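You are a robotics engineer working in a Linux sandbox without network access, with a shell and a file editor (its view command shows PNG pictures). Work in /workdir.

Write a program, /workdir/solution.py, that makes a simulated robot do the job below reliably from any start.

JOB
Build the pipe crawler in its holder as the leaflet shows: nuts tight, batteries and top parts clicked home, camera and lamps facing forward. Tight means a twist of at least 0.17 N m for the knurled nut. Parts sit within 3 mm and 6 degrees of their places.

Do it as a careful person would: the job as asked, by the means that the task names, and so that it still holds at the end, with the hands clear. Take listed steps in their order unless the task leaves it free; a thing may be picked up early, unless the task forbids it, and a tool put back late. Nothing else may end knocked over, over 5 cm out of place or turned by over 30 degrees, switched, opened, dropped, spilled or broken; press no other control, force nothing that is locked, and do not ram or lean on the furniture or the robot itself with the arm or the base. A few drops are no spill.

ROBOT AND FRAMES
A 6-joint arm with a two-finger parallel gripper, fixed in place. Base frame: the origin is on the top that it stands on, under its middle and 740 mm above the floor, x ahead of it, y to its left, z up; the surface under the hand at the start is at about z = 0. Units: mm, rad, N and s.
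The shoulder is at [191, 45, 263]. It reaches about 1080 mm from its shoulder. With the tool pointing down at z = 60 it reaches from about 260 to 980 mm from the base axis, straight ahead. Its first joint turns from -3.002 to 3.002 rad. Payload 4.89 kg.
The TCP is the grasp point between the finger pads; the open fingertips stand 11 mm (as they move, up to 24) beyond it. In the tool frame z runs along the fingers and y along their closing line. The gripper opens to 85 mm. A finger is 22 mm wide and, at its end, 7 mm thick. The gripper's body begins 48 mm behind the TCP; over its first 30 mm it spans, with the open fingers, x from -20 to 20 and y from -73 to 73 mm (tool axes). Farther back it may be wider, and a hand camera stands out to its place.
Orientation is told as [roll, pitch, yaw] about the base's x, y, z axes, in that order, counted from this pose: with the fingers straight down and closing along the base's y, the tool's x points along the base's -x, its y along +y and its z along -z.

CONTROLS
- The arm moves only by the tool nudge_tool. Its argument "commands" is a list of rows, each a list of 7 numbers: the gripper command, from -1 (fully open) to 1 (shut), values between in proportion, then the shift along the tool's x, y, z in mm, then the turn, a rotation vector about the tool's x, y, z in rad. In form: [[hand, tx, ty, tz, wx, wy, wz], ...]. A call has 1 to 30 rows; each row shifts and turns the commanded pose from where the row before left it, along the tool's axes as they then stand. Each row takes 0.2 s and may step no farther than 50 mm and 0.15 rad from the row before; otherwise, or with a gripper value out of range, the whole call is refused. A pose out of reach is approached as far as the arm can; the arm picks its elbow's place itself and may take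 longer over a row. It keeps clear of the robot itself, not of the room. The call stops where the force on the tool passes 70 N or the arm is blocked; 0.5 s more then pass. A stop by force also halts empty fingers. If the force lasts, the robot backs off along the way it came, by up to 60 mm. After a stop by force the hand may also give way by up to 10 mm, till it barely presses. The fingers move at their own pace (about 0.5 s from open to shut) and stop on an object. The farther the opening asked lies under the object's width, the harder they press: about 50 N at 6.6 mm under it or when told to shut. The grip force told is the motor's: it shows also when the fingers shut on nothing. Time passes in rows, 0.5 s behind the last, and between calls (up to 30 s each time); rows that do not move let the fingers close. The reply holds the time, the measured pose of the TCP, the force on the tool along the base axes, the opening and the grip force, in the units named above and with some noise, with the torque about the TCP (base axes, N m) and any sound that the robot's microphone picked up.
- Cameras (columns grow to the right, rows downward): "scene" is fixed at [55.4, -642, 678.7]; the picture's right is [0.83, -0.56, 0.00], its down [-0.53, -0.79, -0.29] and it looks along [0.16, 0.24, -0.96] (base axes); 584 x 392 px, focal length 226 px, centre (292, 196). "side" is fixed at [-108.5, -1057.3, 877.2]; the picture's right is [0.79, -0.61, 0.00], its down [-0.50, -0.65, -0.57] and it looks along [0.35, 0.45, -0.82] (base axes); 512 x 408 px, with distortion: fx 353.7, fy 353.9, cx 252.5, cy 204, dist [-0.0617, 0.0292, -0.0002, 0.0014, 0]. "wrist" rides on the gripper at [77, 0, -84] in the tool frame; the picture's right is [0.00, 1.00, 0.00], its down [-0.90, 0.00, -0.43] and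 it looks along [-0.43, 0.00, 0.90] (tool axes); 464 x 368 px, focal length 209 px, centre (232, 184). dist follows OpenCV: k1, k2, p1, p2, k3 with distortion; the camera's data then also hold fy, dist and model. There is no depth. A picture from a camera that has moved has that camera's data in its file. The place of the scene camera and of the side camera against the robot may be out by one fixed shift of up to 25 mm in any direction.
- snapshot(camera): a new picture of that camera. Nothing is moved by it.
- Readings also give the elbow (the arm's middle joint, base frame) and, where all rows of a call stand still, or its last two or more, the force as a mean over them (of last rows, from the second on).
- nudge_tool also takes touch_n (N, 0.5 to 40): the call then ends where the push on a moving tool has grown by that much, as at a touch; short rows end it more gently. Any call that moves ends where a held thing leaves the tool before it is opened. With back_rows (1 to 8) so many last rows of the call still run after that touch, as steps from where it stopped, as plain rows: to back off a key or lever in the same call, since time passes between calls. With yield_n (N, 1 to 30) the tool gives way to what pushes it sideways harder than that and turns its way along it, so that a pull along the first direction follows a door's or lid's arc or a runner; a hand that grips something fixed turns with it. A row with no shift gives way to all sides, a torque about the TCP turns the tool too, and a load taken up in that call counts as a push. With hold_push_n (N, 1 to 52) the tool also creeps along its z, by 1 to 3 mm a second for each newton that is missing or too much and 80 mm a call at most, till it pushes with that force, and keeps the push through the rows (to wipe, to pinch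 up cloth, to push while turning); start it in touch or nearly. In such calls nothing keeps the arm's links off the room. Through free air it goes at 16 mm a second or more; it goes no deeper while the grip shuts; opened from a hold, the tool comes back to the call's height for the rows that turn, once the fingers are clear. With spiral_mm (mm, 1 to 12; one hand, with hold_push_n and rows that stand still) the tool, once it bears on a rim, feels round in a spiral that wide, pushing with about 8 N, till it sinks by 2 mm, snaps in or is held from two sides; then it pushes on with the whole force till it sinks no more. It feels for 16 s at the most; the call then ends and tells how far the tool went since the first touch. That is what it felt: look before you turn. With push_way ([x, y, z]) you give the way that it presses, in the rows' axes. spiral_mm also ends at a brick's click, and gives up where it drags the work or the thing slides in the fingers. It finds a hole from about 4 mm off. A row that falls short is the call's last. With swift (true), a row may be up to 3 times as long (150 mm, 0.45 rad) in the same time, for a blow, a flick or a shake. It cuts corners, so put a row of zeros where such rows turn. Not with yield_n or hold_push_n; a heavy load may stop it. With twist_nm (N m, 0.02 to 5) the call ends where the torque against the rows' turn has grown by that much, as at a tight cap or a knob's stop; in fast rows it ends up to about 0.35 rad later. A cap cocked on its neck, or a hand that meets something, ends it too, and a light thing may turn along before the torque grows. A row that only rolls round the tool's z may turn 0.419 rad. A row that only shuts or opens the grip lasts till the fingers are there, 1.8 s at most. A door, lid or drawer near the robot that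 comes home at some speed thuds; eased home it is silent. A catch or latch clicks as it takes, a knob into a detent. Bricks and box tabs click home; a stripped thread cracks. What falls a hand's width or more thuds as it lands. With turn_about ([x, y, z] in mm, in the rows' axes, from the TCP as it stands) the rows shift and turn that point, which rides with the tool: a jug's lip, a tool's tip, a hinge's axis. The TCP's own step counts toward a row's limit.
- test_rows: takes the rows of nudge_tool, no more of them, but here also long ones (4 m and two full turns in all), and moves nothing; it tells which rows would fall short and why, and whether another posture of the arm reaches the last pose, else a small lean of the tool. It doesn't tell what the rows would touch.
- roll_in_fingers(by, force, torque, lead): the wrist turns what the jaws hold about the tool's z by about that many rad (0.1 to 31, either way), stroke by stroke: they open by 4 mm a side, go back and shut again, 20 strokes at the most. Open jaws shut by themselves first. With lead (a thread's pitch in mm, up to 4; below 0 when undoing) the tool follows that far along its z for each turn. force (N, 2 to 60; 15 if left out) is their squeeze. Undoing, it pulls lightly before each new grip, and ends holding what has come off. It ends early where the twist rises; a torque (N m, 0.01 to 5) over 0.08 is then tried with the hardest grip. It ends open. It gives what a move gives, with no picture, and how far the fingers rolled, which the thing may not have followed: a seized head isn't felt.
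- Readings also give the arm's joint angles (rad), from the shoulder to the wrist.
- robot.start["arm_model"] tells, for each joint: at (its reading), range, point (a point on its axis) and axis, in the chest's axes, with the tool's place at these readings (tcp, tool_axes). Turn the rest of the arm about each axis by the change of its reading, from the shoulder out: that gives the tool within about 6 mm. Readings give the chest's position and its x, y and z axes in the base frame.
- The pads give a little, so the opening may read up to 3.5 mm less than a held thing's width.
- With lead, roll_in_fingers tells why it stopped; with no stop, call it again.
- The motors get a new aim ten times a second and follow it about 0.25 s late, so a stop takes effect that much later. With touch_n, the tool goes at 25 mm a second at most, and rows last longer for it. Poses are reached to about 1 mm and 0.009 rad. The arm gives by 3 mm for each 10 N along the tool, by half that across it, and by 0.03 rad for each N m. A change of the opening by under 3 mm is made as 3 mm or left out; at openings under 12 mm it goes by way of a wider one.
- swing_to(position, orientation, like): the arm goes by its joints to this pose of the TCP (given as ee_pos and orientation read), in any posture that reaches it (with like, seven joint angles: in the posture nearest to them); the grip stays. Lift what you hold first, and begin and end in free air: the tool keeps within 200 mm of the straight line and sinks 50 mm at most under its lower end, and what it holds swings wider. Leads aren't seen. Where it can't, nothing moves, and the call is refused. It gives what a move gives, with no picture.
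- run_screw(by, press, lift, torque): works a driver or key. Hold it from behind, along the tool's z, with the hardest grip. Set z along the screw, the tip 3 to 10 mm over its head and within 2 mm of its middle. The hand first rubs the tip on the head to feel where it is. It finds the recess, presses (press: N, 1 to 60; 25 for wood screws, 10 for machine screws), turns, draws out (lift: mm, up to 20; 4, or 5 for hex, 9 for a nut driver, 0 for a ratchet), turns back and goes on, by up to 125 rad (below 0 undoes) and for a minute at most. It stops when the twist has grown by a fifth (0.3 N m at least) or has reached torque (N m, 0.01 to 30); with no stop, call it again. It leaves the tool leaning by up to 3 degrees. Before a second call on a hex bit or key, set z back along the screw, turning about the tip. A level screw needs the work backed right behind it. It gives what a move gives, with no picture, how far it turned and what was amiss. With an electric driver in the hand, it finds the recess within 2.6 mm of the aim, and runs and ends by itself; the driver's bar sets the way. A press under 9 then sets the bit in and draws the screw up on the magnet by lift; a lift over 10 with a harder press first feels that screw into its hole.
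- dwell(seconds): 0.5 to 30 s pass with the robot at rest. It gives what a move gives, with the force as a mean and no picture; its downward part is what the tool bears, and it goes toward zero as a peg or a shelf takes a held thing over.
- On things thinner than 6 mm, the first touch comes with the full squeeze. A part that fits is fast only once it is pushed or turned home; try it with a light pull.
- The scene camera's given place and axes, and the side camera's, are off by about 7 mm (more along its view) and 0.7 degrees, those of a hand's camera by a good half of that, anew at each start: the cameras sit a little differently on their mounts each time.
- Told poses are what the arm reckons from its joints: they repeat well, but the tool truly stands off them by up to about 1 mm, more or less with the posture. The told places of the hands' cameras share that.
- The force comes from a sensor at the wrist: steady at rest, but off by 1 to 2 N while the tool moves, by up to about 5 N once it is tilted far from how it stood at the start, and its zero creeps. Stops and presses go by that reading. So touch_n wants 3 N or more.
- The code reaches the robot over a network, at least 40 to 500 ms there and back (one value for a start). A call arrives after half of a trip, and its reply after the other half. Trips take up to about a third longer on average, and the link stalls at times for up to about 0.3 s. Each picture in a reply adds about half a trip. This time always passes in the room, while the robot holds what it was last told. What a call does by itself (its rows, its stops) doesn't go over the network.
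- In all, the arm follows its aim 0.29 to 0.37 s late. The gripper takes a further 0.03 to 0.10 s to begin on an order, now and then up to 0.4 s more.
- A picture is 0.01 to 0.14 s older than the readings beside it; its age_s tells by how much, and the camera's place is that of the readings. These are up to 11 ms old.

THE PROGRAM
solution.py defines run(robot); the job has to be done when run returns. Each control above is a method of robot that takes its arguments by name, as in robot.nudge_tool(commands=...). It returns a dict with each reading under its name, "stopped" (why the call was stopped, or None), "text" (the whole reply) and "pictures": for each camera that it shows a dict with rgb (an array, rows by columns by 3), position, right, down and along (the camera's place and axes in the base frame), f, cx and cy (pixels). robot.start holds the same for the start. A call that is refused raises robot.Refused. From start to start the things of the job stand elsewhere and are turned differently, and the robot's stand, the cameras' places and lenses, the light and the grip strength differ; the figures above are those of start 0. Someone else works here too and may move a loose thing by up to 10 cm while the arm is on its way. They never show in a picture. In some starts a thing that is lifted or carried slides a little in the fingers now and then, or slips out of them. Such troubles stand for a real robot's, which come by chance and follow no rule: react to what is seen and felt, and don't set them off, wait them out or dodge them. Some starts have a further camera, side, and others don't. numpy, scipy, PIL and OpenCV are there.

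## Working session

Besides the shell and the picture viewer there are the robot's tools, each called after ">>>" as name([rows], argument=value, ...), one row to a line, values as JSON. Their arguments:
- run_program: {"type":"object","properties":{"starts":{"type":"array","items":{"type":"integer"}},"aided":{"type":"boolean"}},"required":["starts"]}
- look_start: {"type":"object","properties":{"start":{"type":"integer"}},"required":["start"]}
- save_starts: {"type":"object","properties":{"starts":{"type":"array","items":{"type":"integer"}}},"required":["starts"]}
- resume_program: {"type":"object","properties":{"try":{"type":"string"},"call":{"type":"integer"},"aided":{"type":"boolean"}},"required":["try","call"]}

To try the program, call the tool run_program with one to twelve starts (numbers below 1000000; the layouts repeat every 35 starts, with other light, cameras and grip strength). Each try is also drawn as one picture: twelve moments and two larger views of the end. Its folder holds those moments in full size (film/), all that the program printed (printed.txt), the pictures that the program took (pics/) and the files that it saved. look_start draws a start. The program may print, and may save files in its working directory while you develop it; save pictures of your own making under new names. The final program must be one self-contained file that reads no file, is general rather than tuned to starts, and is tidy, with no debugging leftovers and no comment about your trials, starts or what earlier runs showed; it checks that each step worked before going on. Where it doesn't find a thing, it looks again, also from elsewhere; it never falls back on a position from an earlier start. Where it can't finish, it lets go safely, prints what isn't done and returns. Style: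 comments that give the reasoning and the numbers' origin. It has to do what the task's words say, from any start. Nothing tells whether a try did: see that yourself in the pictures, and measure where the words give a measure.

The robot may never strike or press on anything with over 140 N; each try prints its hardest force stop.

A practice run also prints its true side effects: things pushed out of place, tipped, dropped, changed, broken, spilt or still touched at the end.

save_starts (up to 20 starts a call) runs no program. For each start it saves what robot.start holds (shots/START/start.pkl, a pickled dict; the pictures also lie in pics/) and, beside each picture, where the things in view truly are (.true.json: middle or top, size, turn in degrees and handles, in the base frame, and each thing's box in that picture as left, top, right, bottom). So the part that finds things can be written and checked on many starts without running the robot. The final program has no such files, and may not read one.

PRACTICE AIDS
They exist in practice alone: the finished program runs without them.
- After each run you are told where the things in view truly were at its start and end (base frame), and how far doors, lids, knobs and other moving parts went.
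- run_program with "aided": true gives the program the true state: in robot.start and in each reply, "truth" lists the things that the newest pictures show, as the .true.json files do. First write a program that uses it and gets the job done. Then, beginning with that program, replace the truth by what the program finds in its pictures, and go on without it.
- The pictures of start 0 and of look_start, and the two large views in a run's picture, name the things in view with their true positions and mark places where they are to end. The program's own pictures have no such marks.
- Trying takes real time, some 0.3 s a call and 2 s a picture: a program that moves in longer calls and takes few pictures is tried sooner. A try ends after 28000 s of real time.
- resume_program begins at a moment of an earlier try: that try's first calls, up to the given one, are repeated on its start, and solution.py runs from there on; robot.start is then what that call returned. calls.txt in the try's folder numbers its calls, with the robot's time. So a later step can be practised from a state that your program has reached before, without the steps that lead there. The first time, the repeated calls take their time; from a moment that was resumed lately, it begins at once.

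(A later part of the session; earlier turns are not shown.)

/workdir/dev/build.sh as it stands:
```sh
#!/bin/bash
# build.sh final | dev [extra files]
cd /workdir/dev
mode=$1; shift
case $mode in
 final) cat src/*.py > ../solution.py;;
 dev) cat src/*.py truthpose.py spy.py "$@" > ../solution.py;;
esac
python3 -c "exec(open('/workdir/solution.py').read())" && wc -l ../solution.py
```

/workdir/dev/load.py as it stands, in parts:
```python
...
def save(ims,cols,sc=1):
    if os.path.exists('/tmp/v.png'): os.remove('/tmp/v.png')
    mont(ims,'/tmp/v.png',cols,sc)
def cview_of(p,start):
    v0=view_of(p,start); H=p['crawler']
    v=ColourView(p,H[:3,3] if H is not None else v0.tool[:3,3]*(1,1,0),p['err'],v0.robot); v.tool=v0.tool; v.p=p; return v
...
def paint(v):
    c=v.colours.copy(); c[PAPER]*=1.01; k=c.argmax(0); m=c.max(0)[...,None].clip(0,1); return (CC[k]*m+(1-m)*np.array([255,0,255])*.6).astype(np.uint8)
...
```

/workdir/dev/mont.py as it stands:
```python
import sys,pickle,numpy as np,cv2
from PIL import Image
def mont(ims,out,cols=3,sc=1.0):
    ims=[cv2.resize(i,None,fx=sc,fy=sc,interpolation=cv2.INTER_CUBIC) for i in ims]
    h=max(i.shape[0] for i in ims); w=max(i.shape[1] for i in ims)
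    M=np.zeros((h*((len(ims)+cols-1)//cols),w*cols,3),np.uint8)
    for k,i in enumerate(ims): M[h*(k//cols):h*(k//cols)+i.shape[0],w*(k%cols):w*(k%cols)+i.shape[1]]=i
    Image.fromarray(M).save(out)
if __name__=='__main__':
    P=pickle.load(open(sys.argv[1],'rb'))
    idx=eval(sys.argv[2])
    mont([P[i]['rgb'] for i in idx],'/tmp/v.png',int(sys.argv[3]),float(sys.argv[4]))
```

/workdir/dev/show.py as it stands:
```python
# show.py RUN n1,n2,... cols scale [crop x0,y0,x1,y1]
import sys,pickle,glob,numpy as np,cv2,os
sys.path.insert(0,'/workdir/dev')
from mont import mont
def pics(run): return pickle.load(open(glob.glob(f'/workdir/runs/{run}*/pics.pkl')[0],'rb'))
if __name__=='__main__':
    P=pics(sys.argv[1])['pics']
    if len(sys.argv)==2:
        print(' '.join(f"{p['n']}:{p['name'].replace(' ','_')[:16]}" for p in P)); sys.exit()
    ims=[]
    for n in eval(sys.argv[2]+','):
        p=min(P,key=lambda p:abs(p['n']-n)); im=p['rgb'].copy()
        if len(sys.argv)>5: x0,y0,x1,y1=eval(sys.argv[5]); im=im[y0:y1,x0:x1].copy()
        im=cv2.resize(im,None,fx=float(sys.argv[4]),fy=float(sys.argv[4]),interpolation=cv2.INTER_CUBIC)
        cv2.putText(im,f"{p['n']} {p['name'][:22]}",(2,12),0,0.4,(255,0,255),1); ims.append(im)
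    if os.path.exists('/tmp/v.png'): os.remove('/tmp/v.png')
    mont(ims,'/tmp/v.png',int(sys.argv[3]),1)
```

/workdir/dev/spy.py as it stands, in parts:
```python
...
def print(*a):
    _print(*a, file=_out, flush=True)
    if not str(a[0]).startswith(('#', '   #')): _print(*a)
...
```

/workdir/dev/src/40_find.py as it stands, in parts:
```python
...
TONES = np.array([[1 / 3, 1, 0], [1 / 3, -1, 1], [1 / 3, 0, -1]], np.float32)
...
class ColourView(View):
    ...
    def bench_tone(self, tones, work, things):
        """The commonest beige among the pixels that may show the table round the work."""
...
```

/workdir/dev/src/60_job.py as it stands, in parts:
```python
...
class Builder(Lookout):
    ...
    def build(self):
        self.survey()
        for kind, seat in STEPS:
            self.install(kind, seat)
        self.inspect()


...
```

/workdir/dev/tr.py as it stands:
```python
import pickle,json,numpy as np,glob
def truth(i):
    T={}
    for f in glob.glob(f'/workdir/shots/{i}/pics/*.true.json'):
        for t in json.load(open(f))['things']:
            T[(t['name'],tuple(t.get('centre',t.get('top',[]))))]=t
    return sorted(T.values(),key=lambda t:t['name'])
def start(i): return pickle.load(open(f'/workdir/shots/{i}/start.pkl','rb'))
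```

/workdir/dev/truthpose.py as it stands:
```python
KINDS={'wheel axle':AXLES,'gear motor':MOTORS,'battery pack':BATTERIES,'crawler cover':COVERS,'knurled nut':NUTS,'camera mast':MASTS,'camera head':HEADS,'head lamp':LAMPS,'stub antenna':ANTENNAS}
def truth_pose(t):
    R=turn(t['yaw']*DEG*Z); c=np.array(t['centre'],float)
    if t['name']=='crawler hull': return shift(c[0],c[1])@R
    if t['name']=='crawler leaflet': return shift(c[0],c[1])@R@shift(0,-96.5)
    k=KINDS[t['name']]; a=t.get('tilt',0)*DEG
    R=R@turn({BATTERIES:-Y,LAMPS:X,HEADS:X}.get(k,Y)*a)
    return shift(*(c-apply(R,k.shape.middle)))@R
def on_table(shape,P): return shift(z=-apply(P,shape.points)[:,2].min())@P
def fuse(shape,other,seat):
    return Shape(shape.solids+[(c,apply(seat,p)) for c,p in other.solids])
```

>>> run_program(starts=[107,108,109,110,111,112,113,114], aided=true)

```text
start 107: the program ran to its end; ended at 2986 s after 1085 calls; force stops 0; side effects: none; picture: runs/014_start107/film.png
truly, at the start (base frame, mm): wheel axle middle [398.0, -18.0, 33.0], turned -37.0 degrees; wheel axle middle [241.0, -120.0, 33.0], turned -20.0 degrees; gear motor middle [563.0, -128.0, 19.0], turned -83.0 degrees; crawler cover middle [847.0, 42.0, 18.0], turned 89.0 degrees; battery pack middle [430.0, -205.0, 12.0], turned -33.0 degrees; knurled nut middle [560.0, 56.0, 8.0], turned 48.0 degrees; battery pack middle [469.0, 103.0, 12.0], turned -69.0 degrees; knurled nut middle [516.0, -255.0, 8.0], turned 159.0 degrees; camera mast middle [995.0, 2.0, 12.0], turned 42.0 degrees; camera head middle [884.0, -289.0, 16.0], turned -28.0 degrees; head lamp middle [945.0, -134.0, 10.0], turned -102.0 degrees; head lamp middle [696.0, -144.0, 10.0], turned -9.0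 degrees; stub antenna middle [789.0, -269.0, 8.0], turned 55.0 degrees; crawler hull middle [620.0, -30.0, 52.0], turned 0.0 degrees
truly, at the end (base frame, mm): wheel axle middle [608.0, 67.0, 39.0], turned -64.0 degrees; wheel axle middle [681.0, -72.0, 56.0], turned 116.0 degrees; gear motor middle [646.0, -1.0, 54.0], turned 118.0 degrees; crawler cover middle [646.0, 0.0, 70.0], turned -62.0 degrees; battery pack middle [663.0, -34.0, 58.0], turned -62.0 degrees; knurled nut middle [618.0, 54.0, 81.0], turned -44.0 degrees; battery pack middle [628.0, 31.0, 51.0], turned -61.0 degrees; knurled nut middle [561.0, -41.0, 16.0], turned 92.0 degrees; camera mast middle [995.0, 2.0, 12.0], turned 42.0 degrees; camera head middle [884.0, -289.0, 16.0], turned -28.0 degrees; head lamp middle [945.0, -134.0, 10.0], turned -102.0 degrees; head lamp middle [696.0, -144.0, 10.0], turned -9.0 degrees; stub antenna middle [789.0, -269.0, 8.0], turned 55.0 degrees; crawler hull middle [646.0, -1.0, 61.0], turned -62.0 degrees; crawler leaflet middle [387.0, 264.0, 133.0], turned -1.0 degrees
knurled nut: it is not in its seat
knurled nut: it slipped from the grip
knurled nut: no look bears out where it is
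knurled nut: it is not in its seat
knurled nut: something is in the way
knurled nut: something is in the way over its seat
knurled nut: something is in the way over its seat
the knurled nut is nowhere to be seen; not fitted: knurled nut, knurled nut, camera mast, camera head, antenna, head lamp, head lamp
cpu 548 pics 443

start 108: the program ran to its end; ended at 1247 s after 357 calls; force stops 0; side effects: none; picture: runs/014_start108/film.png
truly, at the start (base frame, mm): wheel axle middle [617.0, -94.0, 33.0], turned -112.0 degrees; wheel axle middle [350.0, 40.0, 33.0], turned -144.0 degrees; gear motor middle [488.0, 129.0, 19.0], turned 90.0 degrees; crawler cover middle [716.0, -397.0, 18.0], turned -140.0 degrees; battery pack middle [257.0, -57.0, 12.0], turned -25.0 degrees; knurled nut middle [418.0, -125.0, 8.0], turned 115.0 degrees; battery pack middle [353.0, 153.0, 12.0], turned 3.0 degrees; knurled nut middle [524.0, -567.0, 8.0], turned 5.0 degrees; camera mast middle [385.0, -238.0, 12.0], turned -25.0 degrees; camera head middle [796.0, -484.0, 16.0], turned 89.0 degrees; head lamp middle [889.0, -188.0, 10.0], turned -79.0 degrees; head lamp middle [504.0, -313.0, 10.0], turned 57.0 degrees; stub antenna middle [475.0, -264.0, 8.0], turned 15.0 degrees; crawler hull middle [559.0, -177.0, 52.0], turned -45.0 degrees
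truly, at the end (base frame, mm): wheel axle middle [503.0, -121.0, 38.0], turned -46.0 degrees; wheel axle middle [614.0, -233.0, 38.0], turned 135.0 degrees; gear motor middle [558.0, -177.0, 46.0], turned 135.0 degrees; crawler cover middle [558.0, -176.0, 61.0], turned -44.0 degrees; battery pack middle [532.0, -151.0, 46.0], turned -45.0 degrees; knurled nut middle [516.0, -134.0, 78.0], turned 10.0 degrees; battery pack middle [584.0, -203.0, 46.0], turned -44.0 degrees; knurled nut middle [601.0, -219.0, 78.0], turned 28.0 degrees; camera mast middle [558.0, -176.0, 95.0], turned -45.0 degrees; camera head middle [560.0, -178.0, 131.0], turned -45.0 degrees; head lamp middle [638.0, -232.0, 85.0], turned -44.0 degrees; head lamp middle [615.0, -254.0, 85.0], turned -44.0 degrees; stub antenna middle [491.0, -110.0, 99.0], turned 136.0 degrees; crawler hull middle [558.0, -177.0, 52.0], turned -45.0 degrees; crawler leaflet middle [633.0, 186.0, 133.0], turned -45.0 degrees
gear motor: the fingers missed it
the crawler is built
cpu 72 pics 73

start 109: the program ran to its end; ended at 1454 s after 383 calls; force stops 0; side effects: none; picture: runs/014_start109/film.png
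truly, at the start (base frame, mm): wheel axle middle [314.0, -293.0, 33.0], turned -121.0 degrees; wheel axle middle [322.0, -142.0, 33.0], turned -54.0 degrees; gear motor middle [530.0, -11.0, 19.0], turned -4.0 degrees; crawler cover middle [958.0, -329.0, 18.0], turned -78.0 degrees; battery pack middle [479.0, -129.0, 12.0], turned 149.0 degrees; knurled nut middle [431.0, -240.0, 8.0], turned -43.0 degrees; battery pack middle [464.0, -442.0, 12.0], turned 58.0 degrees; knurled nut middle [495.0, -331.0, 8.0], turned 20.0 degrees; camera mast middle [723.0, -687.0, 12.0], turned -6.0 degrees; camera head middle [690.0, -217.0, 16.0], turned 129.0 degrees; head lamp middle [728.0, -300.0, 10.0], turned 145.0 degrees; head lamp middle [785.0, -409.0, 10.0], turned -171.0 degrees; stub antenna middle [542.0, -522.0, 8.0], turned 134.0 degrees; crawler hull middle [594.0, -283.0, 52.0], turned -45.0 degrees
truly, at the end (base frame, mm): wheel axle middle [649.0, -339.0, 38.0], turned -46.0 degrees; wheel axle middle [538.0, -226.0, 38.0], turned -46.0 degrees; gear motor middle [593.0, -282.0, 46.0], turned 134.0 degrees; crawler cover middle [594.0, -282.0, 61.0], turned -46.0 degrees; battery pack middle [568.0, -256.0, 46.0], turned 134.0 degrees; knurled nut middle [636.0, -325.0, 78.0], turned -98.0 degrees; battery pack middle [620.0, -309.0, 46.0], turned -45.0 degrees; knurled nut middle [552.0, -239.0, 78.0], turned 8.0 degrees; camera mast middle [594.0, -282.0, 95.0], turned -45.0 degrees; camera head middle [595.0, -284.0, 131.0], turned -46.0 degrees; head lamp middle [649.0, -362.0, 85.0], turned -45.0 degrees; head lamp middle [672.0, -339.0, 85.0], turned -46.0 degrees; stub antenna middle [528.0, -214.0, 99.0], turned -46.0 degrees; crawler hull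 middle [594.0, -282.0, 52.0], turned -46.0 degrees; crawler leaflet middle [716.0, 24.0, 133.0], turned -48.0 degrees
camera mast: it slipped from the grip
the antenna may have shifted in its seat
the head lamp may have shifted in its seat
the head lamp may have shifted in its seat
the crawler is built
cpu 90 pics 81

start 110: the program ran to its end; ended at 1352 s after 384 calls; force stops 0; side effects: none; picture: runs/014_start110/film.png
truly, at the start (base frame, mm): wheel axle middle [465.0, -288.0, 33.0], turned -81.0 degrees; wheel axle middle [418.0, -146.0, 33.0], turned 42.0 degrees; gear motor middle [644.0, -72.0, 19.0], turned 55.0 degrees; crawler cover middle [992.0, -387.0, 18.0], turned 35.0 degrees; battery pack middle [527.0, -52.0, 12.0], turned -3.0 degrees; knurled nut middle [838.0, -223.0, 8.0], turned -8.0 degrees; battery pack middle [383.0, 20.0, 12.0], turned -28.0 degrees; knurled nut middle [732.0, -195.0, 8.0], turned 56.0 degrees; camera mast middle [789.0, -348.0, 12.0], turned 95.0 degrees; camera head middle [698.0, -568.0, 16.0], turned -42.0 degrees; head lamp middle [650.0, -491.0, 10.0], turned 39.0 degrees; head lamp middle [919.0, -545.0, 10.0], turned 36.0 degrees; stub antenna middle [692.0, -422.0, 8.0], turned -158.0 degrees; crawler leaflet middle [702.0, 79.0, 133.0], turned -46.0 degrees; crawler hull middle [629.0, -247.0, 52.0], turned -45.0 degrees
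truly, at the end (base frame, mm): wheel axle middle [572.0, -192.0, 38.0], turned -45.0 degrees; wheel axle middle [685.0, -304.0, 38.0], turned -45.0 degrees; gear motor middle [628.0, -247.0, 46.0], turned 135.0 degrees; crawler cover middle [628.0, -248.0, 61.0], turned -45.0 degrees; battery pack middle [603.0, -221.0, 46.0], turned 135.0 degrees; knurled nut middle [671.0, -290.0, 78.0], turned -27.0 degrees; battery pack middle [655.0, -274.0, 46.0], turned -45.0 degrees; knurled nut middle [587.0, -205.0, 78.0], turned 41.0 degrees; camera mast middle [628.0, -248.0, 95.0], turned -45.0 degrees; camera head middle [630.0, -250.0, 131.0], turned -45.0 degrees; head lamp middle [684.0, -327.0, 85.0], turned -45.0 degrees; head lamp middle [707.0, -305.0, 85.0], turned -45.0 degrees; stub antenna middle [562.0, -181.0, 99.0], turned -46.0 degrees; crawler hull middle [629.0, -247.0, 52.0], turned -45.0 degrees; crawler leaflet middle [702.0, 79.0, 133.0], turned -46.0 degrees
gear motor: the fingers missed it
the wheel axle may have shifted in its seat
the camera mast may have shifted in its seat
the antenna may have shifted in its seat
the head lamp may have shifted in its seat
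the crawler is built
cpu 72 pics 76

start 111: the program ran to its end; ended at 1503 s after 424 calls; force stops 0; side effects: none; picture: runs/014_start111/film.png
truly, at the start (base frame, mm): wheel axle middle [299.0, -480.0, 33.0], turned -69.0 degrees; wheel axle middle [74.0, -272.0, 33.0], turned -58.0 degrees; gear motor middle [498.0, -301.0, 19.0], turned 21.0 degrees; crawler cover middle [620.0, -577.0, 18.0], turned 143.0 degrees; battery pack middle [240.0, -330.0, 12.0], turned 140.0 degrees; knurled nut middle [520.0, -361.0, 8.0], turned 136.0 degrees; battery pack middle [320.0, -123.0, 12.0], turned -88.0 degrees; knurled nut middle [552.0, -424.0, 8.0], turned -80.0 degrees; camera mast middle [543.0, -660.0, 12.0], turned -103.0 degrees; camera head middle [610.0, -827.0, 16.0], turned -97.0 degrees; head lamp middle [437.0, -584.0, 10.0], turned -49.0 degrees; head lamp middle [620.0, -373.0, 10.0], turned 128.0 degrees; stub antenna middle [760.0, -385.0, 8.0], turned 17.0 degrees; crawler hull middle [417.0, -389.0, 52.0], turned -45.0 degrees; crawler leaflet middle [576.0, -124.0, 133.0], turned -43.0 degrees
truly, at the end (base frame, mm): wheel axle middle [360.0, -333.0, 38.0], turned -45.0 degrees; wheel axle middle [472.0, -445.0, 38.0], turned -45.0 degrees; gear motor middle [417.0, -388.0, 46.0], turned -45.0 degrees; crawler cover middle [417.0, -389.0, 61.0], turned -44.0 degrees; battery pack middle [391.0, -362.0, 46.0], turned 135.0 degrees; knurled nut middle [374.0, -346.0, 78.0], turned 111.0 degrees; battery pack middle [443.0, -415.0, 46.0], turned -45.0 degrees; knurled nut middle [459.0, -431.0, 78.0], turned -116.0 degrees; camera mast middle [417.0, -389.0, 95.0], turned 136.0 degrees; camera head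 middle [419.0, -391.0, 131.0], turned -45.0 degrees; head lamp middle [475.0, -467.0, 85.0], turned -44.0 degrees; head lamp middle [498.0, -444.0, 85.0], turned -45.0 degrees; stub antenna middle [350.0, -324.0, 99.0], turned -134.0 degrees; crawler hull middle [417.0, -389.0, 52.0], turned -45.0 degrees; crawler leaflet middle [576.0, -124.0, 133.0], turned -43.0 degrees
the crawler is built
cpu 83 pics 99

start 112: the program ran to its end; ended at 1208 s after 346 calls; force stops 0; side effects: none; picture: runs/014_start112/film.png
truly, at the start (base frame, mm): wheel axle middle [614.0, -383.0, 33.0], turned 173.0 degrees; wheel axle middle [458.0, -331.0, 33.0], turned 25.0 degrees; gear motor middle [413.0, -47.0, 19.0], turned 118.0 degrees; crawler cover middle [853.0, -350.0, 18.0], turned -46.0 degrees; battery pack middle [471.0, 8.0, 12.0], turned -142.0 degrees; knurled nut middle [931.0, -189.0, 8.0], turned 90.0 degrees; battery pack middle [411.0, 73.0, 12.0], turned 35.0 degrees; knurled nut middle [724.0, -145.0, 8.0], turned 69.0 degrees; camera mast middle [923.0, -543.0, 12.0], turned -2.0 degrees; camera head middle [760.0, -424.0, 16.0], turned 130.0 degrees; head lamp middle [805.0, -98.0, 10.0], turned 44.0 degrees; head lamp middle [752.0, -209.0, 10.0], turned -140.0 degrees; stub antenna middle [834.0, -670.0, 8.0], turned 41.0 degrees; crawler hull middle [594.0, -212.0, 52.0], turned -45.0 degrees
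truly, at the end (base frame, mm): wheel axle middle [649.0, -267.0, 38.0], turned 136.0 degrees; wheel axle middle [538.0, -156.0, 38.0], turned -44.0 degrees; gear motor middle [594.0, -212.0, 46.0], turned 135.0 degrees; crawler cover middle [594.0, -211.0, 61.0], turned -45.0 degrees; battery pack middle [567.0, -186.0, 46.0], turned 135.0 degrees; knurled nut middle [636.0, -254.0, 78.0], turned 63.0 degrees; battery pack middle [620.0, -238.0, 46.0], turned 136.0 degrees; knurled nut middle [551.0, -170.0, 78.0], turned 40.0 degrees; camera mast middle [594.0, -211.0, 95.0], turned -45.0 degrees; camera head middle [595.0, -213.0, 131.0], turned -46.0 degrees; head lamp middle [805.0, -98.0, 10.0], turned 44.0 degrees; head lamp middle [752.0, -209.0, 10.0], turned -140.0 degrees; stub antenna middle [900.0, -680.0, 8.0], turned 34.0 degrees
battery pack: it slipped from the grip
camera mast: it slipped from the grip
antenna: the fingers missed it
antenna: the fingers missed it
giving up on the antenna; not fitted: antenna, head lamp, head lamp
cpu 84 pics 85

start 113: the program ran to its end; ended at 1301 s after 389 calls; force stops 0; side effects: none; picture: runs/014_start113/film.png
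truly, at the start (base frame, mm): wheel axle middle [479.0, -145.0, 33.0], turned 91.0 degrees; wheel axle middle [278.0, -31.0, 33.0], turned -162.0 degrees; gear motor middle [450.0, -30.0, 19.0], turned 159.0 degrees; crawler cover middle [1003.0, 36.0, 18.0], turned -155.0 degrees; battery pack middle [728.0, 67.0, 12.0], turned -131.0 degrees; knurled nut middle [830.0, 162.0, 8.0], turned 34.0 degrees; battery pack middle [563.0, -273.0, 12.0], turned -133.0 degrees; knurled nut middle [952.0, -227.0, 8.0], turned -5.0 degrees; camera mast middle [682.0, -124.0, 12.0], turned 5.0 degrees; camera head middle [529.0, 60.0, 16.0], turned 100.0 degrees; head lamp middle [757.0, -118.0, 10.0], turned -149.0 degrees; head lamp middle [718.0, -243.0, 10.0], turned 52.0 degrees; stub antenna middle [662.0, -186.0, 8.0], turned -4.0 degrees; crawler leaflet middle [502.0, 223.0, 133.0], turned -2.0 degrees; crawler hull middle [620.0, -30.0, 52.0], turned 0.0 degrees
truly, at the end (base frame, mm): wheel axle middle [541.0, -30.0, 38.0], turned 179.0 degrees; wheel axle middle [698.0, -31.0, 38.0], turned 180.0 degrees; gear motor middle [620.0, -30.0, 46.0], turned 180.0 degrees; crawler cover middle [620.0, -29.0, 61.0], turned 0.0 degrees; battery pack middle [582.0, -30.0, 46.0], turned 180.0 degrees; knurled nut middle [559.0, -30.0, 78.0], turned 15.0 degrees; battery pack middle [656.0, -30.0, 46.0], turned -1.0 degrees; knurled nut middle [679.0, -30.0, 78.0], turned 10.0 degrees; camera mast middle [620.0, -29.0, 95.0], turned 180.0 degrees; camera head middle [622.0, -29.0, 131.0], turned -1.0 degrees; head lamp middle [716.0, -46.0, 85.0], turned 0.0 degrees; head lamp middle [716.0, -14.0, 85.0], turned 0.0 degrees; stub antenna middle [526.0, -29.0, 99.0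], turned -90.0 degrees; crawler hull middle [619.0, -30.0, 52.0], turned 0.0 degrees; crawler leaflet middle [502.0, 223.0, 133.0], turned -2.0 degrees
the crawler is built
cpu 82 pics 73

start 114: the program ran to its end; ended at 1388 s after 390 calls; force stops 0; side effects: none; picture: runs/014_start114/film.png
truly, at the start (base frame, mm): wheel axle middle [460.0, -414.0, 33.0], turned -88.0 degrees; wheel axle middle [341.0, -2.0, 33.0], turned 172.0 degrees; gear motor middle [423.0, -154.0, 19.0], turned -118.0 degrees; crawler cover middle [850.0, -406.0, 18.0], turned 34.0 degrees; battery pack middle [550.0, -140.0, 12.0], turned -146.0 degrees; knurled nut middle [811.0, -174.0, 8.0], turned 117.0 degrees; battery pack middle [284.0, -284.0, 12.0], turned -156.0 degrees; knurled nut middle [691.0, -610.0, 8.0], turned 25.0 degrees; camera mast middle [926.0, -539.0, 12.0], turned 24.0 degrees; camera head middle [718.0, -246.0, 16.0], turned -25.0 degrees; head lamp middle [699.0, -671.0, 10.0], turned -43.0 degrees; head lamp middle [768.0, -665.0, 10.0], turned -3.0 degrees; stub antenna middle [613.0, -502.0, 8.0], turned -130.0 degrees; crawler hull middle [594.0, -283.0, 52.0], turned -45.0 degrees
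truly, at the end (base frame, mm): wheel axle middle [538.0, -228.0, 38.0], turned -45.0 degrees; wheel axle middle [652.0, -338.0, 38.0], turned 136.0 degrees; gear motor middle [595.0, -283.0, 46.0], turned -45.0 degrees; crawler cover middle [595.0, -284.0, 61.0], turned -45.0 degrees; battery pack middle [568.0, -257.0, 46.0], turned -44.0 degrees; knurled nut middle [552.0, -241.0, 78.0], turned 96.0 degrees; battery pack middle [621.0, -309.0, 46.0], turned -44.0 degrees; knurled nut middle [637.0, -325.0, 78.0], turned 22.0 degrees; camera mast middle [595.0, -284.0, 95.0], turned -45.0 degrees; camera head middle [597.0, -285.0, 131.0], turned -45.0 degrees; head lamp middle [652.0, -362.0, 85.0], turned -45.0 degrees; head lamp middle [674.0, -340.0, 85.0], turned -45.0 degrees; stub antenna middle [528.0, -217.0, 99.0], turned -45.0 degrees; crawler hull middle [594.0, -283.0, 52.0], turned -45.0 degrees; crawler leaflet middle [629.0, 79.0, 133.0], turned -46.0 degrees
the crawler is built
cpu 88 pics 83
```

```bash
cd /workdir
grep -n -i "nut" runs/014_start107/log.txt | head -3; awk '/locate knurled/{f=1} f' runs/014_start107/log.txt | head -60 | cut -c1-260; echo; grep -h -A1 RETIGHT runs/014_*/log.txt | grep roll | cut -c1-220
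```

```text
4:#44 t=93 name_parts 8 axle 0.65 axle 0.62 motor 0.72 pack 0.76 pack 0.58 cover 0.83 nut 0.70 nut 0.66 mast 0.52 head 0.70 antenna 0.69 lamp 0.68 lamp 0.66 cpu 27
48:#186 t=492 locate knurled nut [0.62, 0.64] True err [ 0.4  0.4 -0.4] 0deg tilt 0/0 z 8 
56:#203 t=690 in_seat knurled nut 2 0.79 False [ 3.3 -0.5 -2. ] [ 0.7 -0.8 -2.1] err [-0.5 -2.   1.7] 0deg tilt 0/0 z 78 
#186 t=492 locate knurled nut [0.62, 0.64] True err [ 0.4  0.4 -0.4] 0deg tilt 0/0 z 8 
#189 t=502 take seat  gap 24.8 of 25.4 lean 0 r 504  
#191 t=504 measure_seat [-0.2 -3.3  0. ] [-0.   0.   1.5] 
   #193 nudg {touch_: 4} d=[-0.3  0.2 10. ] F=[0.5, -0.5, 0.8] gap=24.8 stopped in row 9: TOUCH
   #194 nudg {hold_p: 8, spiral: 3} d=[0.3 2.  4.8] F=[-0.1, 0.4, 0.8] gap=24.8 went: [0.5, 2.1, -5.0] | stopped in row 5: SANK
   #195 roll {by: 31, force: 15, torque: 0.25, lead: 1.0} d=[-0.1  2.4  2.3] F=[0.1, -0.1, 0.3] gap=37.6 fingers rolled: 17.104 | strokes: 6
   #196 roll {by: 31, force: 15, torque: 0.25, lead: 1.0} d=[ 0.1  2.7 -0.3] F=[-0.1, -0.4, 0.0] gap=37.2 fingers rolled: 15.708 | strokes: 6
   #197 roll {by: 31, force: 15, torque: 0.25, lead: 1.0} d=[ 0.2  2.5 -1.7] F=[-0.4, -0.3, -0.4] gap=36.4 fingers rolled: 5.061 | strokes: 4 | stopped: the twist at the wrist rose to the torque asked for
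#203 t=690 in_seat knurled nut 2 0.79 False [ 3.3 -0.5 -2. ] [ 0.7 -0.8 -2.1] err [-0.5 -2.   1.7] 0deg tilt 0/0 z 78 
knurled nut: it is not in its seat
#204 t=693 recover 
#215 t=716 study knurled nut [559. -27.  72.] [0.0, 0.6, 0.63, 0.52] err [-0.1  1.5 -0.5] 2deg tilt 2/0 z 78 cpu 7
#215 t=716 find knurled nut err [-0.1  1.5 -0.5] 2deg tilt 2/0 z 78 [560. -28.  77.] cpu 8
#218 t=733 locate knurled nut [0.48, 0.0] True err [ 0.2  1.7 -0.6] 2deg tilt 2/0 z 78 
#221 t=742 take seat  gap 23.6 of 25.4 lean 2 r 501 DARING 
   #222 nudg {} d=[558.5 -31.2 184.2] F=[0.4, -0.4, 0.3] gap=0.0 stopped in row 11: the held thing left the tool
knurled nut: it slipped from the grip
#224 t=748 recover 
#235 t=774 study knurled nut [589.  10.   7.] [0.0, 0.0, 0.48, 0.39, 0.0] err [0.8 0.9 0. ] -0deg tilt 3/3 z 88 cpu 9
#242 t=797 study knurled nut [563.  20.  72.] [0.0, 0.0, 0.51, 0.47, 0.5] err [ 0.6  1.  -0.2] 0deg tilt 3/3 z 88 cpu 9
#248 t=818 study knurled nut [559. -32.  44.] [0.0, 0.0, 0.3, 0.35, 0.32] err [ 0.6  0.2 -0.2] 8deg tilt 11/3 z 88 cpu 9
#255 t=843 study knurled nut [679. -29.  44.] [] None 
#276 t=884 study knurled nut [1115.  174.    7.] [0.34, 0.14, 0.4, 0.26, 0.22] err [552.9 158.1 -75.3] 87deg tilt 90/3 z 88 !! cpu 4
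#282 t=901 study knurled nut [ 499. -237.   72.] [0.49, 0.33, 0.0] err [-1.2  0.2  0.1] 51deg tilt 51/0 z 8 cpu 6
#303 t=950 study knurled nut [ 527. -242.   72.] [0.0, 0.0, 0.0, 0.53, 0.35] err [-0.7 -2.2  0.6] 70deg tilt 70/0 z 8 cpu 5
#303 t=950 find knurled nut err [-0.7 -2.2  0.6] 70deg tilt 70/0 z 8 [ 515. -257.    9.] cpu 52
#305 t=961 locate knurled nut [0.3, 0.33] False err [-0.7 -2.2  0.6] 70deg tilt 70/0 z 8 
#316 t=986 study knurled nut [ 524. -243.   72.] [0.21, 0.19, 0.51, 0.36, 0.0] err [ 1.4 -0.9 -0.1] 52deg tilt 52/0 z 8 cpu 6
#323 t=1007 study knurled nut [ 509. -267.   72.] [0.51, 0.25, 0.0] err [ 3.  -0.2  1.2] 65deg tilt 65/0 z 8 cpu 6
#329 t=1026 study knurled nut [559. -32.  44.] [0.25, 0.0, 0.32, 0.31, 0.25] err [ 18.9  -5.1 -80.4] -3deg tilt 0/3 z 88 !! cpu 7
#336 t=1048 study knurled nut [679. -29.  44.] [] None 
#357 t=1089 study knurled nut [1115.  174.    7.] [0.34, 0.16, 0.42, 0.39, 0.28] err [551.9 161.8 -80.4] -3deg tilt 0/3 z 88 !! cpu 4
#357 t=1089 study knurled nut [1217.  176.   72.] [] None 
#377 t=1130 study knurled nut [ 527. -242.   72.] [0.0, 0.0, 0.54, 0.36, 0.0] err [ 0.1 -1.9  0.7] 68deg tilt 68/0 z 8 cpu 6
#377 t=1130 find knurled nut err [ 0.1 -1.9  0.7] 68deg tilt 68/0 z 8 [ 516. -257.    9.] cpu 38
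#379 t=1142 locate knurled nut [0.32, 0.26] False err [ 0.1 -1.9  0.7] 68deg tilt 68/0 z 8 
#390 t=1168 study knurled nut [ 524. -243.   72.] [0.26, 0.24, 0.52, 0.37] err [-1.3 -1.6  1. ] 68deg tilt 68/0 z 8 cpu 5
#397 t=1188 study knurled nut [ 510. -267.   72.] [0.52, 0.22] err [ 1.1 -1.   0.2] 51deg tilt 51/0 z 8 cpu 5
#397 t=1188 find knurled nut err [ 1.1 -1.   0.2] 51deg tilt 51/0 z 8 [ 517. -256.    8.] cpu 11
#399 t=1198 locate knurled nut [0.27, 0.28] False err [ 1.1 -1.   0.2] 51deg tilt 51/0 z 8 
#410 t=1223 study knurled nut [ 509. -242.   72.] [0.22, 0.22, 0.52, 0.28, 0.0] err [2.6 0.4 0.5] 51deg tilt 51/0 z 8 cpu 6
#410 t=1223 find knurled nut err [2.6 0.4 0.5] 51deg tilt 51/0 z 8 [ 519. -255.    9.] cpu 7
#412 t=1232 locate knurled nut [0.34, 0.23] False err [2.6 0.4 0.5] 51deg tilt 51/0 z 8 
#422 t=1253 study knurled nut [ 503. -254.   72.] [0.24, 0.23, 0.5, 0.34, 0.0] err [-1.1  1.8  1.6] 62deg tilt 62/0 z 8 cpu 6
#429 t=1274 study knurled nut [ 529. -248.   72.] [0.5, 0.3, 0.0] err [2.4 1.9 0.9] 61deg tilt 61/0 z 8 cpu 7
#435 t=1296 study knurled nut [559. -32.  44.] [0.0, 0.19, 0.33, 0.38, 0.38] err [ 1.2  1.4 -1.5] 3deg tilt 6/3 z 88 cpu 8
#441 t=1315 study knurled nut [679. -29.  44.] [] None 
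#462 t=1357 study knurled nut [1111.  174.    7.] [0.33, 0.19, 0.42, 0.25, 0.26] err [ 587.1  162.4 -108.6] 59deg tilt 62/3 z 88 !! cpu 3
#468 t=1374 study knurled nut [ 499. -237.   72.] [0.51, 0.34, 0.0] err [-1.   0.  -0.5] 50deg tilt 50/0 z 8 cpu 6
#489 t=1423 study knurled nut [ 527. -242.   72.] [0.0, 0.0, 0.0, 0.54, 0.32] err [ 1.7 -1.   0.1] 54deg tilt 54/0 z 8 cpu 5
#489 t=1423 find knurled nut err [ 1.7 -1.   0.1] 54deg tilt 54/0 z 8 [ 518. -256.    8.] cpu 45
#491 t=1432 locate knurled nut [0.22, 0.24] False err [ 1.7 -1.   0.1] 54deg tilt 54/0 z 8 
#501 t=1454 study knurled nut [ 506. -248.   72.] [0.22, 0.22, 0.49, 0.24, 0.0] err [ 1.  -1.6  0.2] 51deg tilt 51/0 z 8 cpu 6
#508 t=1475 study knurled nut [ 530. -263.   72.] [0.53, 0.33, 0.0] err [1.6 2.4 0.9] 52deg tilt 52/0 z 8 cpu 6
#508 t=1475 find knurled nut err [1.6 2.4 0.9] 52deg tilt 52/0 z 8 [ 518. -253.    9.] cpu 14
#510 t=1483 locate knurled nut [0.34, 0.18] False err [1.6 2.4 0.9] 52deg tilt 52/0 z 8 
#521 t=1508 study knurled nut [ 517. -239.   72.] [0.2, 0.21, 0.52, 0.37, 0.0] err [ 2.4 -0.3 -0.4] 55deg tilt 55/0 z 8 cpu 7
#528 t=1531 study knurled nut [ 509. -267.   72.] [0.51, 0.21] err [-1.2  0.8 -0.3] 51deg tilt 51/0 z 8 cpu 5
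#534 t=1548 study knurled nut [559. -32.  44.] [0.26, 0.0, 0.32, 0.31, 0.32] err [ 16.9 -19.9 -75.3] 87deg tilt 90/3 z 88 !! cpu 8
#541 t=1572 study knurled nut [679. -29.  44.] [] None 

   #218 roll {by: 3, force: 15, torque: 0.19, lead: 1} d=[ 515.7 -134.4  100.2] F=[-0.3, -1.0, 0.3] gap=36.8 fingers rolled: 0.0 | strokes: 2 | stopped: the twist at the wrist rose to the torque asked for
   #218 roll {by: 3, force: 15, torque: 0.19, lead: 1} d=[ 551.8 -240.8   99.7] F=[0.4, -0.2, 0.4] gap=37.1 fingers rolled: 0.0 | strokes: 2 | stopped: the twist at the wrist rose to the torque asked for
   #226 roll {by: 3, force: 15, torque: 0.19, lead: 1} d=[ 586.5 -206.3  101. ] F=[0.1, -0.3, -0.5] gap=37.2 fingers rolled: 0.14 | strokes: 2 | stopped: the twist at the wrist rose to the torque asked for
   #274 roll {by: 3, force: 15, torque: 0.19, lead: 1} d=[ 374.1 -346.6  100. ] F=[-0.3, -1.1, 1.3] gap=36.0 fingers rolled: 0.017 | strokes: 2 | stopped: the twist at the wrist rose to the torque asked for
   #238 roll {by: 3, force: 15, torque: 0.19, lead: 1} d=[ 551.8 -170.    99.5] F=[0.0, -0.2, 0.0] gap=37.3 fingers rolled: 0.0 | strokes: 2 | stopped: the twist at the wrist rose to the torque asked for
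   #220 roll {by: 3, force: 15, torque: 0.19, lead: 1} d=[560.4 -32.4 100.3] F=[0.0, 0.0, -0.2] gap=35.9 fingers rolled: 0.017 | strokes: 2 | stopped: the twist at the wrist rose to the torque asked for
   #218 roll {by: 3, force: 15, torque: 0.19, lead: 1} d=[ 550.9 -241.3  100.7] F=[0.4, 0.1, 0.7] gap=35.3 fingers rolled: 0.017 | strokes: 2 | stopped: the twist at the wrist rose to the torque asked for
```

```bash
cd /workdir; awk '/locate antenna/{f=1} f' runs/014_start112/log.txt | head -40 | cut -c1-260; for s in 108 109 110 112; do echo == $s; grep -B3 -A7 "missed it\|slipped" runs/014_start$s/log.txt | grep -v antenna | cut -c1-230; done
```

```text
#314 t=1134 locate antenna [0.83, 0.82] True err [ 0.2 -0.6  0.6] 1deg tilt 97/98 z 8 
antenna: the fingers missed it
#318 t=1145 recover 
#328 t=1164 study antenna [ 853. -682.   16.] [0.83, 0.0, 0.83, 0.85] err [-0.1 -0.2 -0.3] 1deg tilt 98/98 z 9 
#328 t=1164 find antenna err [-0.1 -0.2 -0.3] 1deg tilt 98/98 z 9 [ 865. -673.    9.] 
#330 t=1170 locate antenna [0.8, 0.8] True err [-0.2  0.1 -0.3] 2deg tilt 97/98 z 9 
antenna: the fingers missed it
#334 t=1181 recover 
#344 t=1200 study antenna [ 885. -685.   16.] [0.78, 0.0, 0.78, 0.84] err [-0.1  0.5  0.8] 1deg tilt 98/98 z 8 
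#344 t=1200 find antenna err [-0.1  0.5  0.8] 1deg tilt 98/98 z 8 [ 900. -680.    9.] 
giving up on the antenna; not fitted: antenna, head lamp, head lamp
cpu 84 pics 85
== 108
   #56 nudg {touch_: 4} d=[0.1 0.  0.5] F=[-0.3, -0.8, 0.4] gap=16.8 stopped in row 19: TOUCH
#62 t=159 in_seat wheel axle 2 0.76 True [-0.2  0.7  0.1] [0.1 0.4 0.1] err [-0.7  1.   0.1] 0deg tilt 0/0 z 38 
#64 t=164 locate gear motor [0.78, 0.78] True err [-0.8  0.6 -0.4] 1deg tilt 0/0 z 19 
gear motor: the fingers missed it
#68 t=173 recover 
#79 t=199 study gear motor [435.  96.  15.] [0.77, 0.3, 0.34, 0.3, 0.79] err [-1.2  0.5 -0.2] 0deg tilt 0/0 z 19 
#79 t=199 find gear motor err [-1.2  0.5 -0.2] 0deg tilt 0/0 z 19 [437.  99.  19.] cpu 5
#81 t=203 locate gear motor [0.79, 0.79] True err [-0.9  0.6 -0.3] 0deg tilt 0/0 z 19 
#84 t=212 take seat  gap 34.0 of 34 lean 0 r 390  
#86 t=214 measure_seat [0.3 0.3 0.1] [0. 0. 0.] 
   #88 nudg {touch_: 4} d=[ 0.1 -0.   0.4] F=[-0.4, -0.6, 1.1] gap=34.0 stopped in row 20: TOUCH
== 109
   #218 roll {by: 3, force: 15, torque: 0.19, lead: 1} d=[ 551.8 -240.8   99.7] F=[0.4, -0.2, 0.4] gap=37.1 fingers rolled: 0.0 | strokes: 2 | stopped: the twist at the wrist rose to the torque asked for
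#222 t=940 locate camera mast [0.58, 0.59] True err [-0.3 -0.6 -0.2] 1deg tilt 101/101 z 12 
   #225 nudg {} d=[ 696.5 -684.7  100.5] F=[1.1, -0.4, -0.2] gap=0.0 stopped in row 5: the held thing left the tool
camera mast: it slipped from the grip
#227 t=953 recover 
#237 t=976 study camera mast [ 709. -688.   15.] [0.18, 0.67, 0.61, 0.35, 0.14] err [-0.9  0.2 -0.2] 1deg tilt 101/101 z 12 cpu 13
#237 t=976 find camera mast err [-0.9  0.2 -0.2] 1deg tilt 101/101 z 12 [ 714. -688.   12.] cpu 15
#239 t=996 locate camera mast [0.59, 0.59] True err [-0.3  0.2 -0.2] 1deg tilt 101/101 z 12 
#242 t=1007 take move  gap 28.0 of 27.6 lean 14 r 932  
#249 t=1028 locate camera mast [0.69, 0.69] True err [-0.7  0.1 -0.4] 0deg tilt 101/101 z 12 
#252 t=1038 take move  gap 28.0 of 27.6 lean 35 r 546  
== 110
   #61 nudg {hold_p: 10} d=[ 0.2 -0.5  0.6] F=[-2.5, 1.9, 8.2] gap=16.8 
#68 t=168 in_seat wheel axle 2 0.68 True [-1.3  0.8  0.1] [-0.3  0.4  0. ] err [-0.9  0.4  0.1] 0deg tilt 0/0 z 38 
#70 t=173 locate gear motor [0.75, 0.75] True err [ 0.6 -0.6 -0.4] 1deg tilt 0/0 z 19 
gear motor: the fingers missed it
#74 t=184 recover 
#85 t=210 study gear motor [589. -37.  15.] [0.45, 0.37, 0.7, 0.3, 0.73] err [-0.5 -0.9 -0.3] 0deg tilt 0/0 z 19 
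#85 t=210 find gear motor err [-0.5 -0.9 -0.3] 0deg tilt 0/0 z 19 [588. -35.  19.] cpu 5
#87 t=215 locate gear motor [0.73, 0.73] True err [-0.4 -1.  -0.3] 0deg tilt 0/0 z 19 
#90 t=224 take seat  gap 34.0 of 34 lean 0 r 530  
#92 t=228 measure_seat [0.4 0.1 0.1] [ 0.  -0.   0.2] 
   #94 nudg {touch_: 4} d=[-0.1  0.8  1.1] F=[0.0, 0.3, 1.2] gap=34.0 stopped in row 20: TOUCH
== 112
#131 t=325 locate battery pack [0.77, 0.77] True err [ 0.3 -0.6 -0. ] 0deg tilt 90/90 z 12 
#134 t=334 take move  gap 36.0 of 35.8 lean 21 r 417  
   #135 nudg {} d=[553.5   3.5 123.3] F=[-0.8, -1.0, 1.4] gap=0.0 stopped in row 12: the held thing left the tool
battery pack: it slipped from the grip
#137 t=340 recover 
#147 t=363 study battery pack [474. 111.  72.] [0.78, 0.78, 0.14, 0.0, 0.8] err [ 0.7 -0.1  0.2] 173deg tilt 90/90 z 12 
#147 t=363 find battery pack err [ 0.7 -0.1  0.2] 173deg tilt 90/90 z 12 [473. 136.  12.] cpu 4
#149 t=368 locate battery pack [0.72, 0.71] True err [ 1.1 -0.   0.2] 173deg tilt 90/90 z 12 
#152 t=377 take move  gap 36.0 of 35.8 lean 8 r 423  
#159 t=393 locate battery pack [0.73, 0.73] True err [ 0.8 -0.5  0. ] 180deg tilt 90/90 z 12 
#162 t=403 take move  gap 36.0 of 35.8 lean 49 r 387  
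--
   #238 roll {by: 3, force: 15, torque: 0.19, lead: 1} d=[ 551.8 -170.    99.5] F=[0.0, -0.2, 0.0] gap=37.3 fingers rolled: 0.0 | strokes: 2 | stopped: the twist at the wrist rose to the torque asked for
#242 t=920 locate camera mast [0.53, 0.53] True err [ 0.2  0.1 -0.2] 1deg tilt 101/101 z 12 
   #245 nudg {} d=[ 876.9 -541.1  109.6] F=[-1.3, -0.6, 0.1] gap=0.0 stopped in row 7: the held thing left the tool
camera mast: it slipped from the grip
#247 t=932 recover 
#257 t=952 study camera mast [ 858. -529.   72.] [0.67, 0.56, 0.67, 0.49, 0.32] err [-0.1  0.5  0.9] 1deg tilt 100/101 z 12 cpu 14
#257 t=952 find camera mast err [-0.1  0.5  0.9] 1deg tilt 100/101 z 12 [ 874. -541.   13.] cpu 16
#259 t=969 locate camera mast [0.58, 0.57] True err [-0.8 -0.1  0.9] 1deg tilt 100/101 z 12 
#262 t=978 take move  gap 28.1 of 27.6 lean 28 r 961  
#269 t=998 locate camera mast [0.62, 0.63] True err [-0.3  0.6 -0.4] 0deg tilt 101/101 z 12 
#272 t=1006 take move  gap 28.1 of 27.6 lean 35 r 757  
--
   #309 nudg {touch_: 4} d=[-0.4 -0.5  6.5] F=[-0.8, -1.7, 0.1] gap=32.0 stopped in row 9: TOUCH
   #310 nudg {hold_p: 50, spiral: 3} d=[-2.1 -0.5 -1.3] F=[0.7, -0.7, 1.2] gap=32.0 went: [-2.3, -0.2, -7.0] | heard: snap | stopped in row 5: SANK
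#318 t=1145 recover 
#334 t=1181 recover 
cpu 84 pics 85
```

```bash
cd /workdir/dev; ./py <<'EOF'
from load import *
D=pics('014_start107'); ims=[]
for n in (186,305,200,379):
    p=min(D['pics'],key=lambda p:abs(p['n']-n)); v=cview_of(p,D['start']); ims+=[v.rgb.astype(np.uint8),paint(v)]
    tones=np.log(cv2.GaussianBlur(v.rgb,(0,0),.6)+12)@TONES; b=v.bench_tone(tones,p['crawler'][:3,3],[]); tones-=b
    m=(tones[...,1]>0.45); print(p['n'],b,np.percentile(tones[m],[5,25,50,75,95],axis=0).T)
save(ims,4)
EOF
```

```text
186 [4.87 0.06 0.14] [[-1.13 -0.84 -0.32 -0.28 -0.2 ]
 [ 0.53  0.8   1.08  1.22  1.26]
 [-0.11 -0.04 -0.03 -0.01  0.11]]
305 [5.06 0.05 0.12] [[-1.33 -0.86 -0.51 -0.45 -0.24]
 [ 0.52  0.79  1.12  1.16  1.32]
 [-0.07 -0.05 -0.03  0.    0.1 ]]
201 [4.89 0.06 0.15] [[-0.91 -0.52 -0.39 -0.3  -0.14]
 [ 0.49  0.59  1.02  1.21  1.27]
 [-0.09 -0.03  0.15  0.37  0.57]]
379 [5.1  0.05 0.13] [[-1.21 -0.79 -0.56 -0.5  -0.25]
 [ 0.5   0.78  1.13  1.2   1.26]
 [-0.06 -0.04 -0.03 -0.01  0.07]]
```

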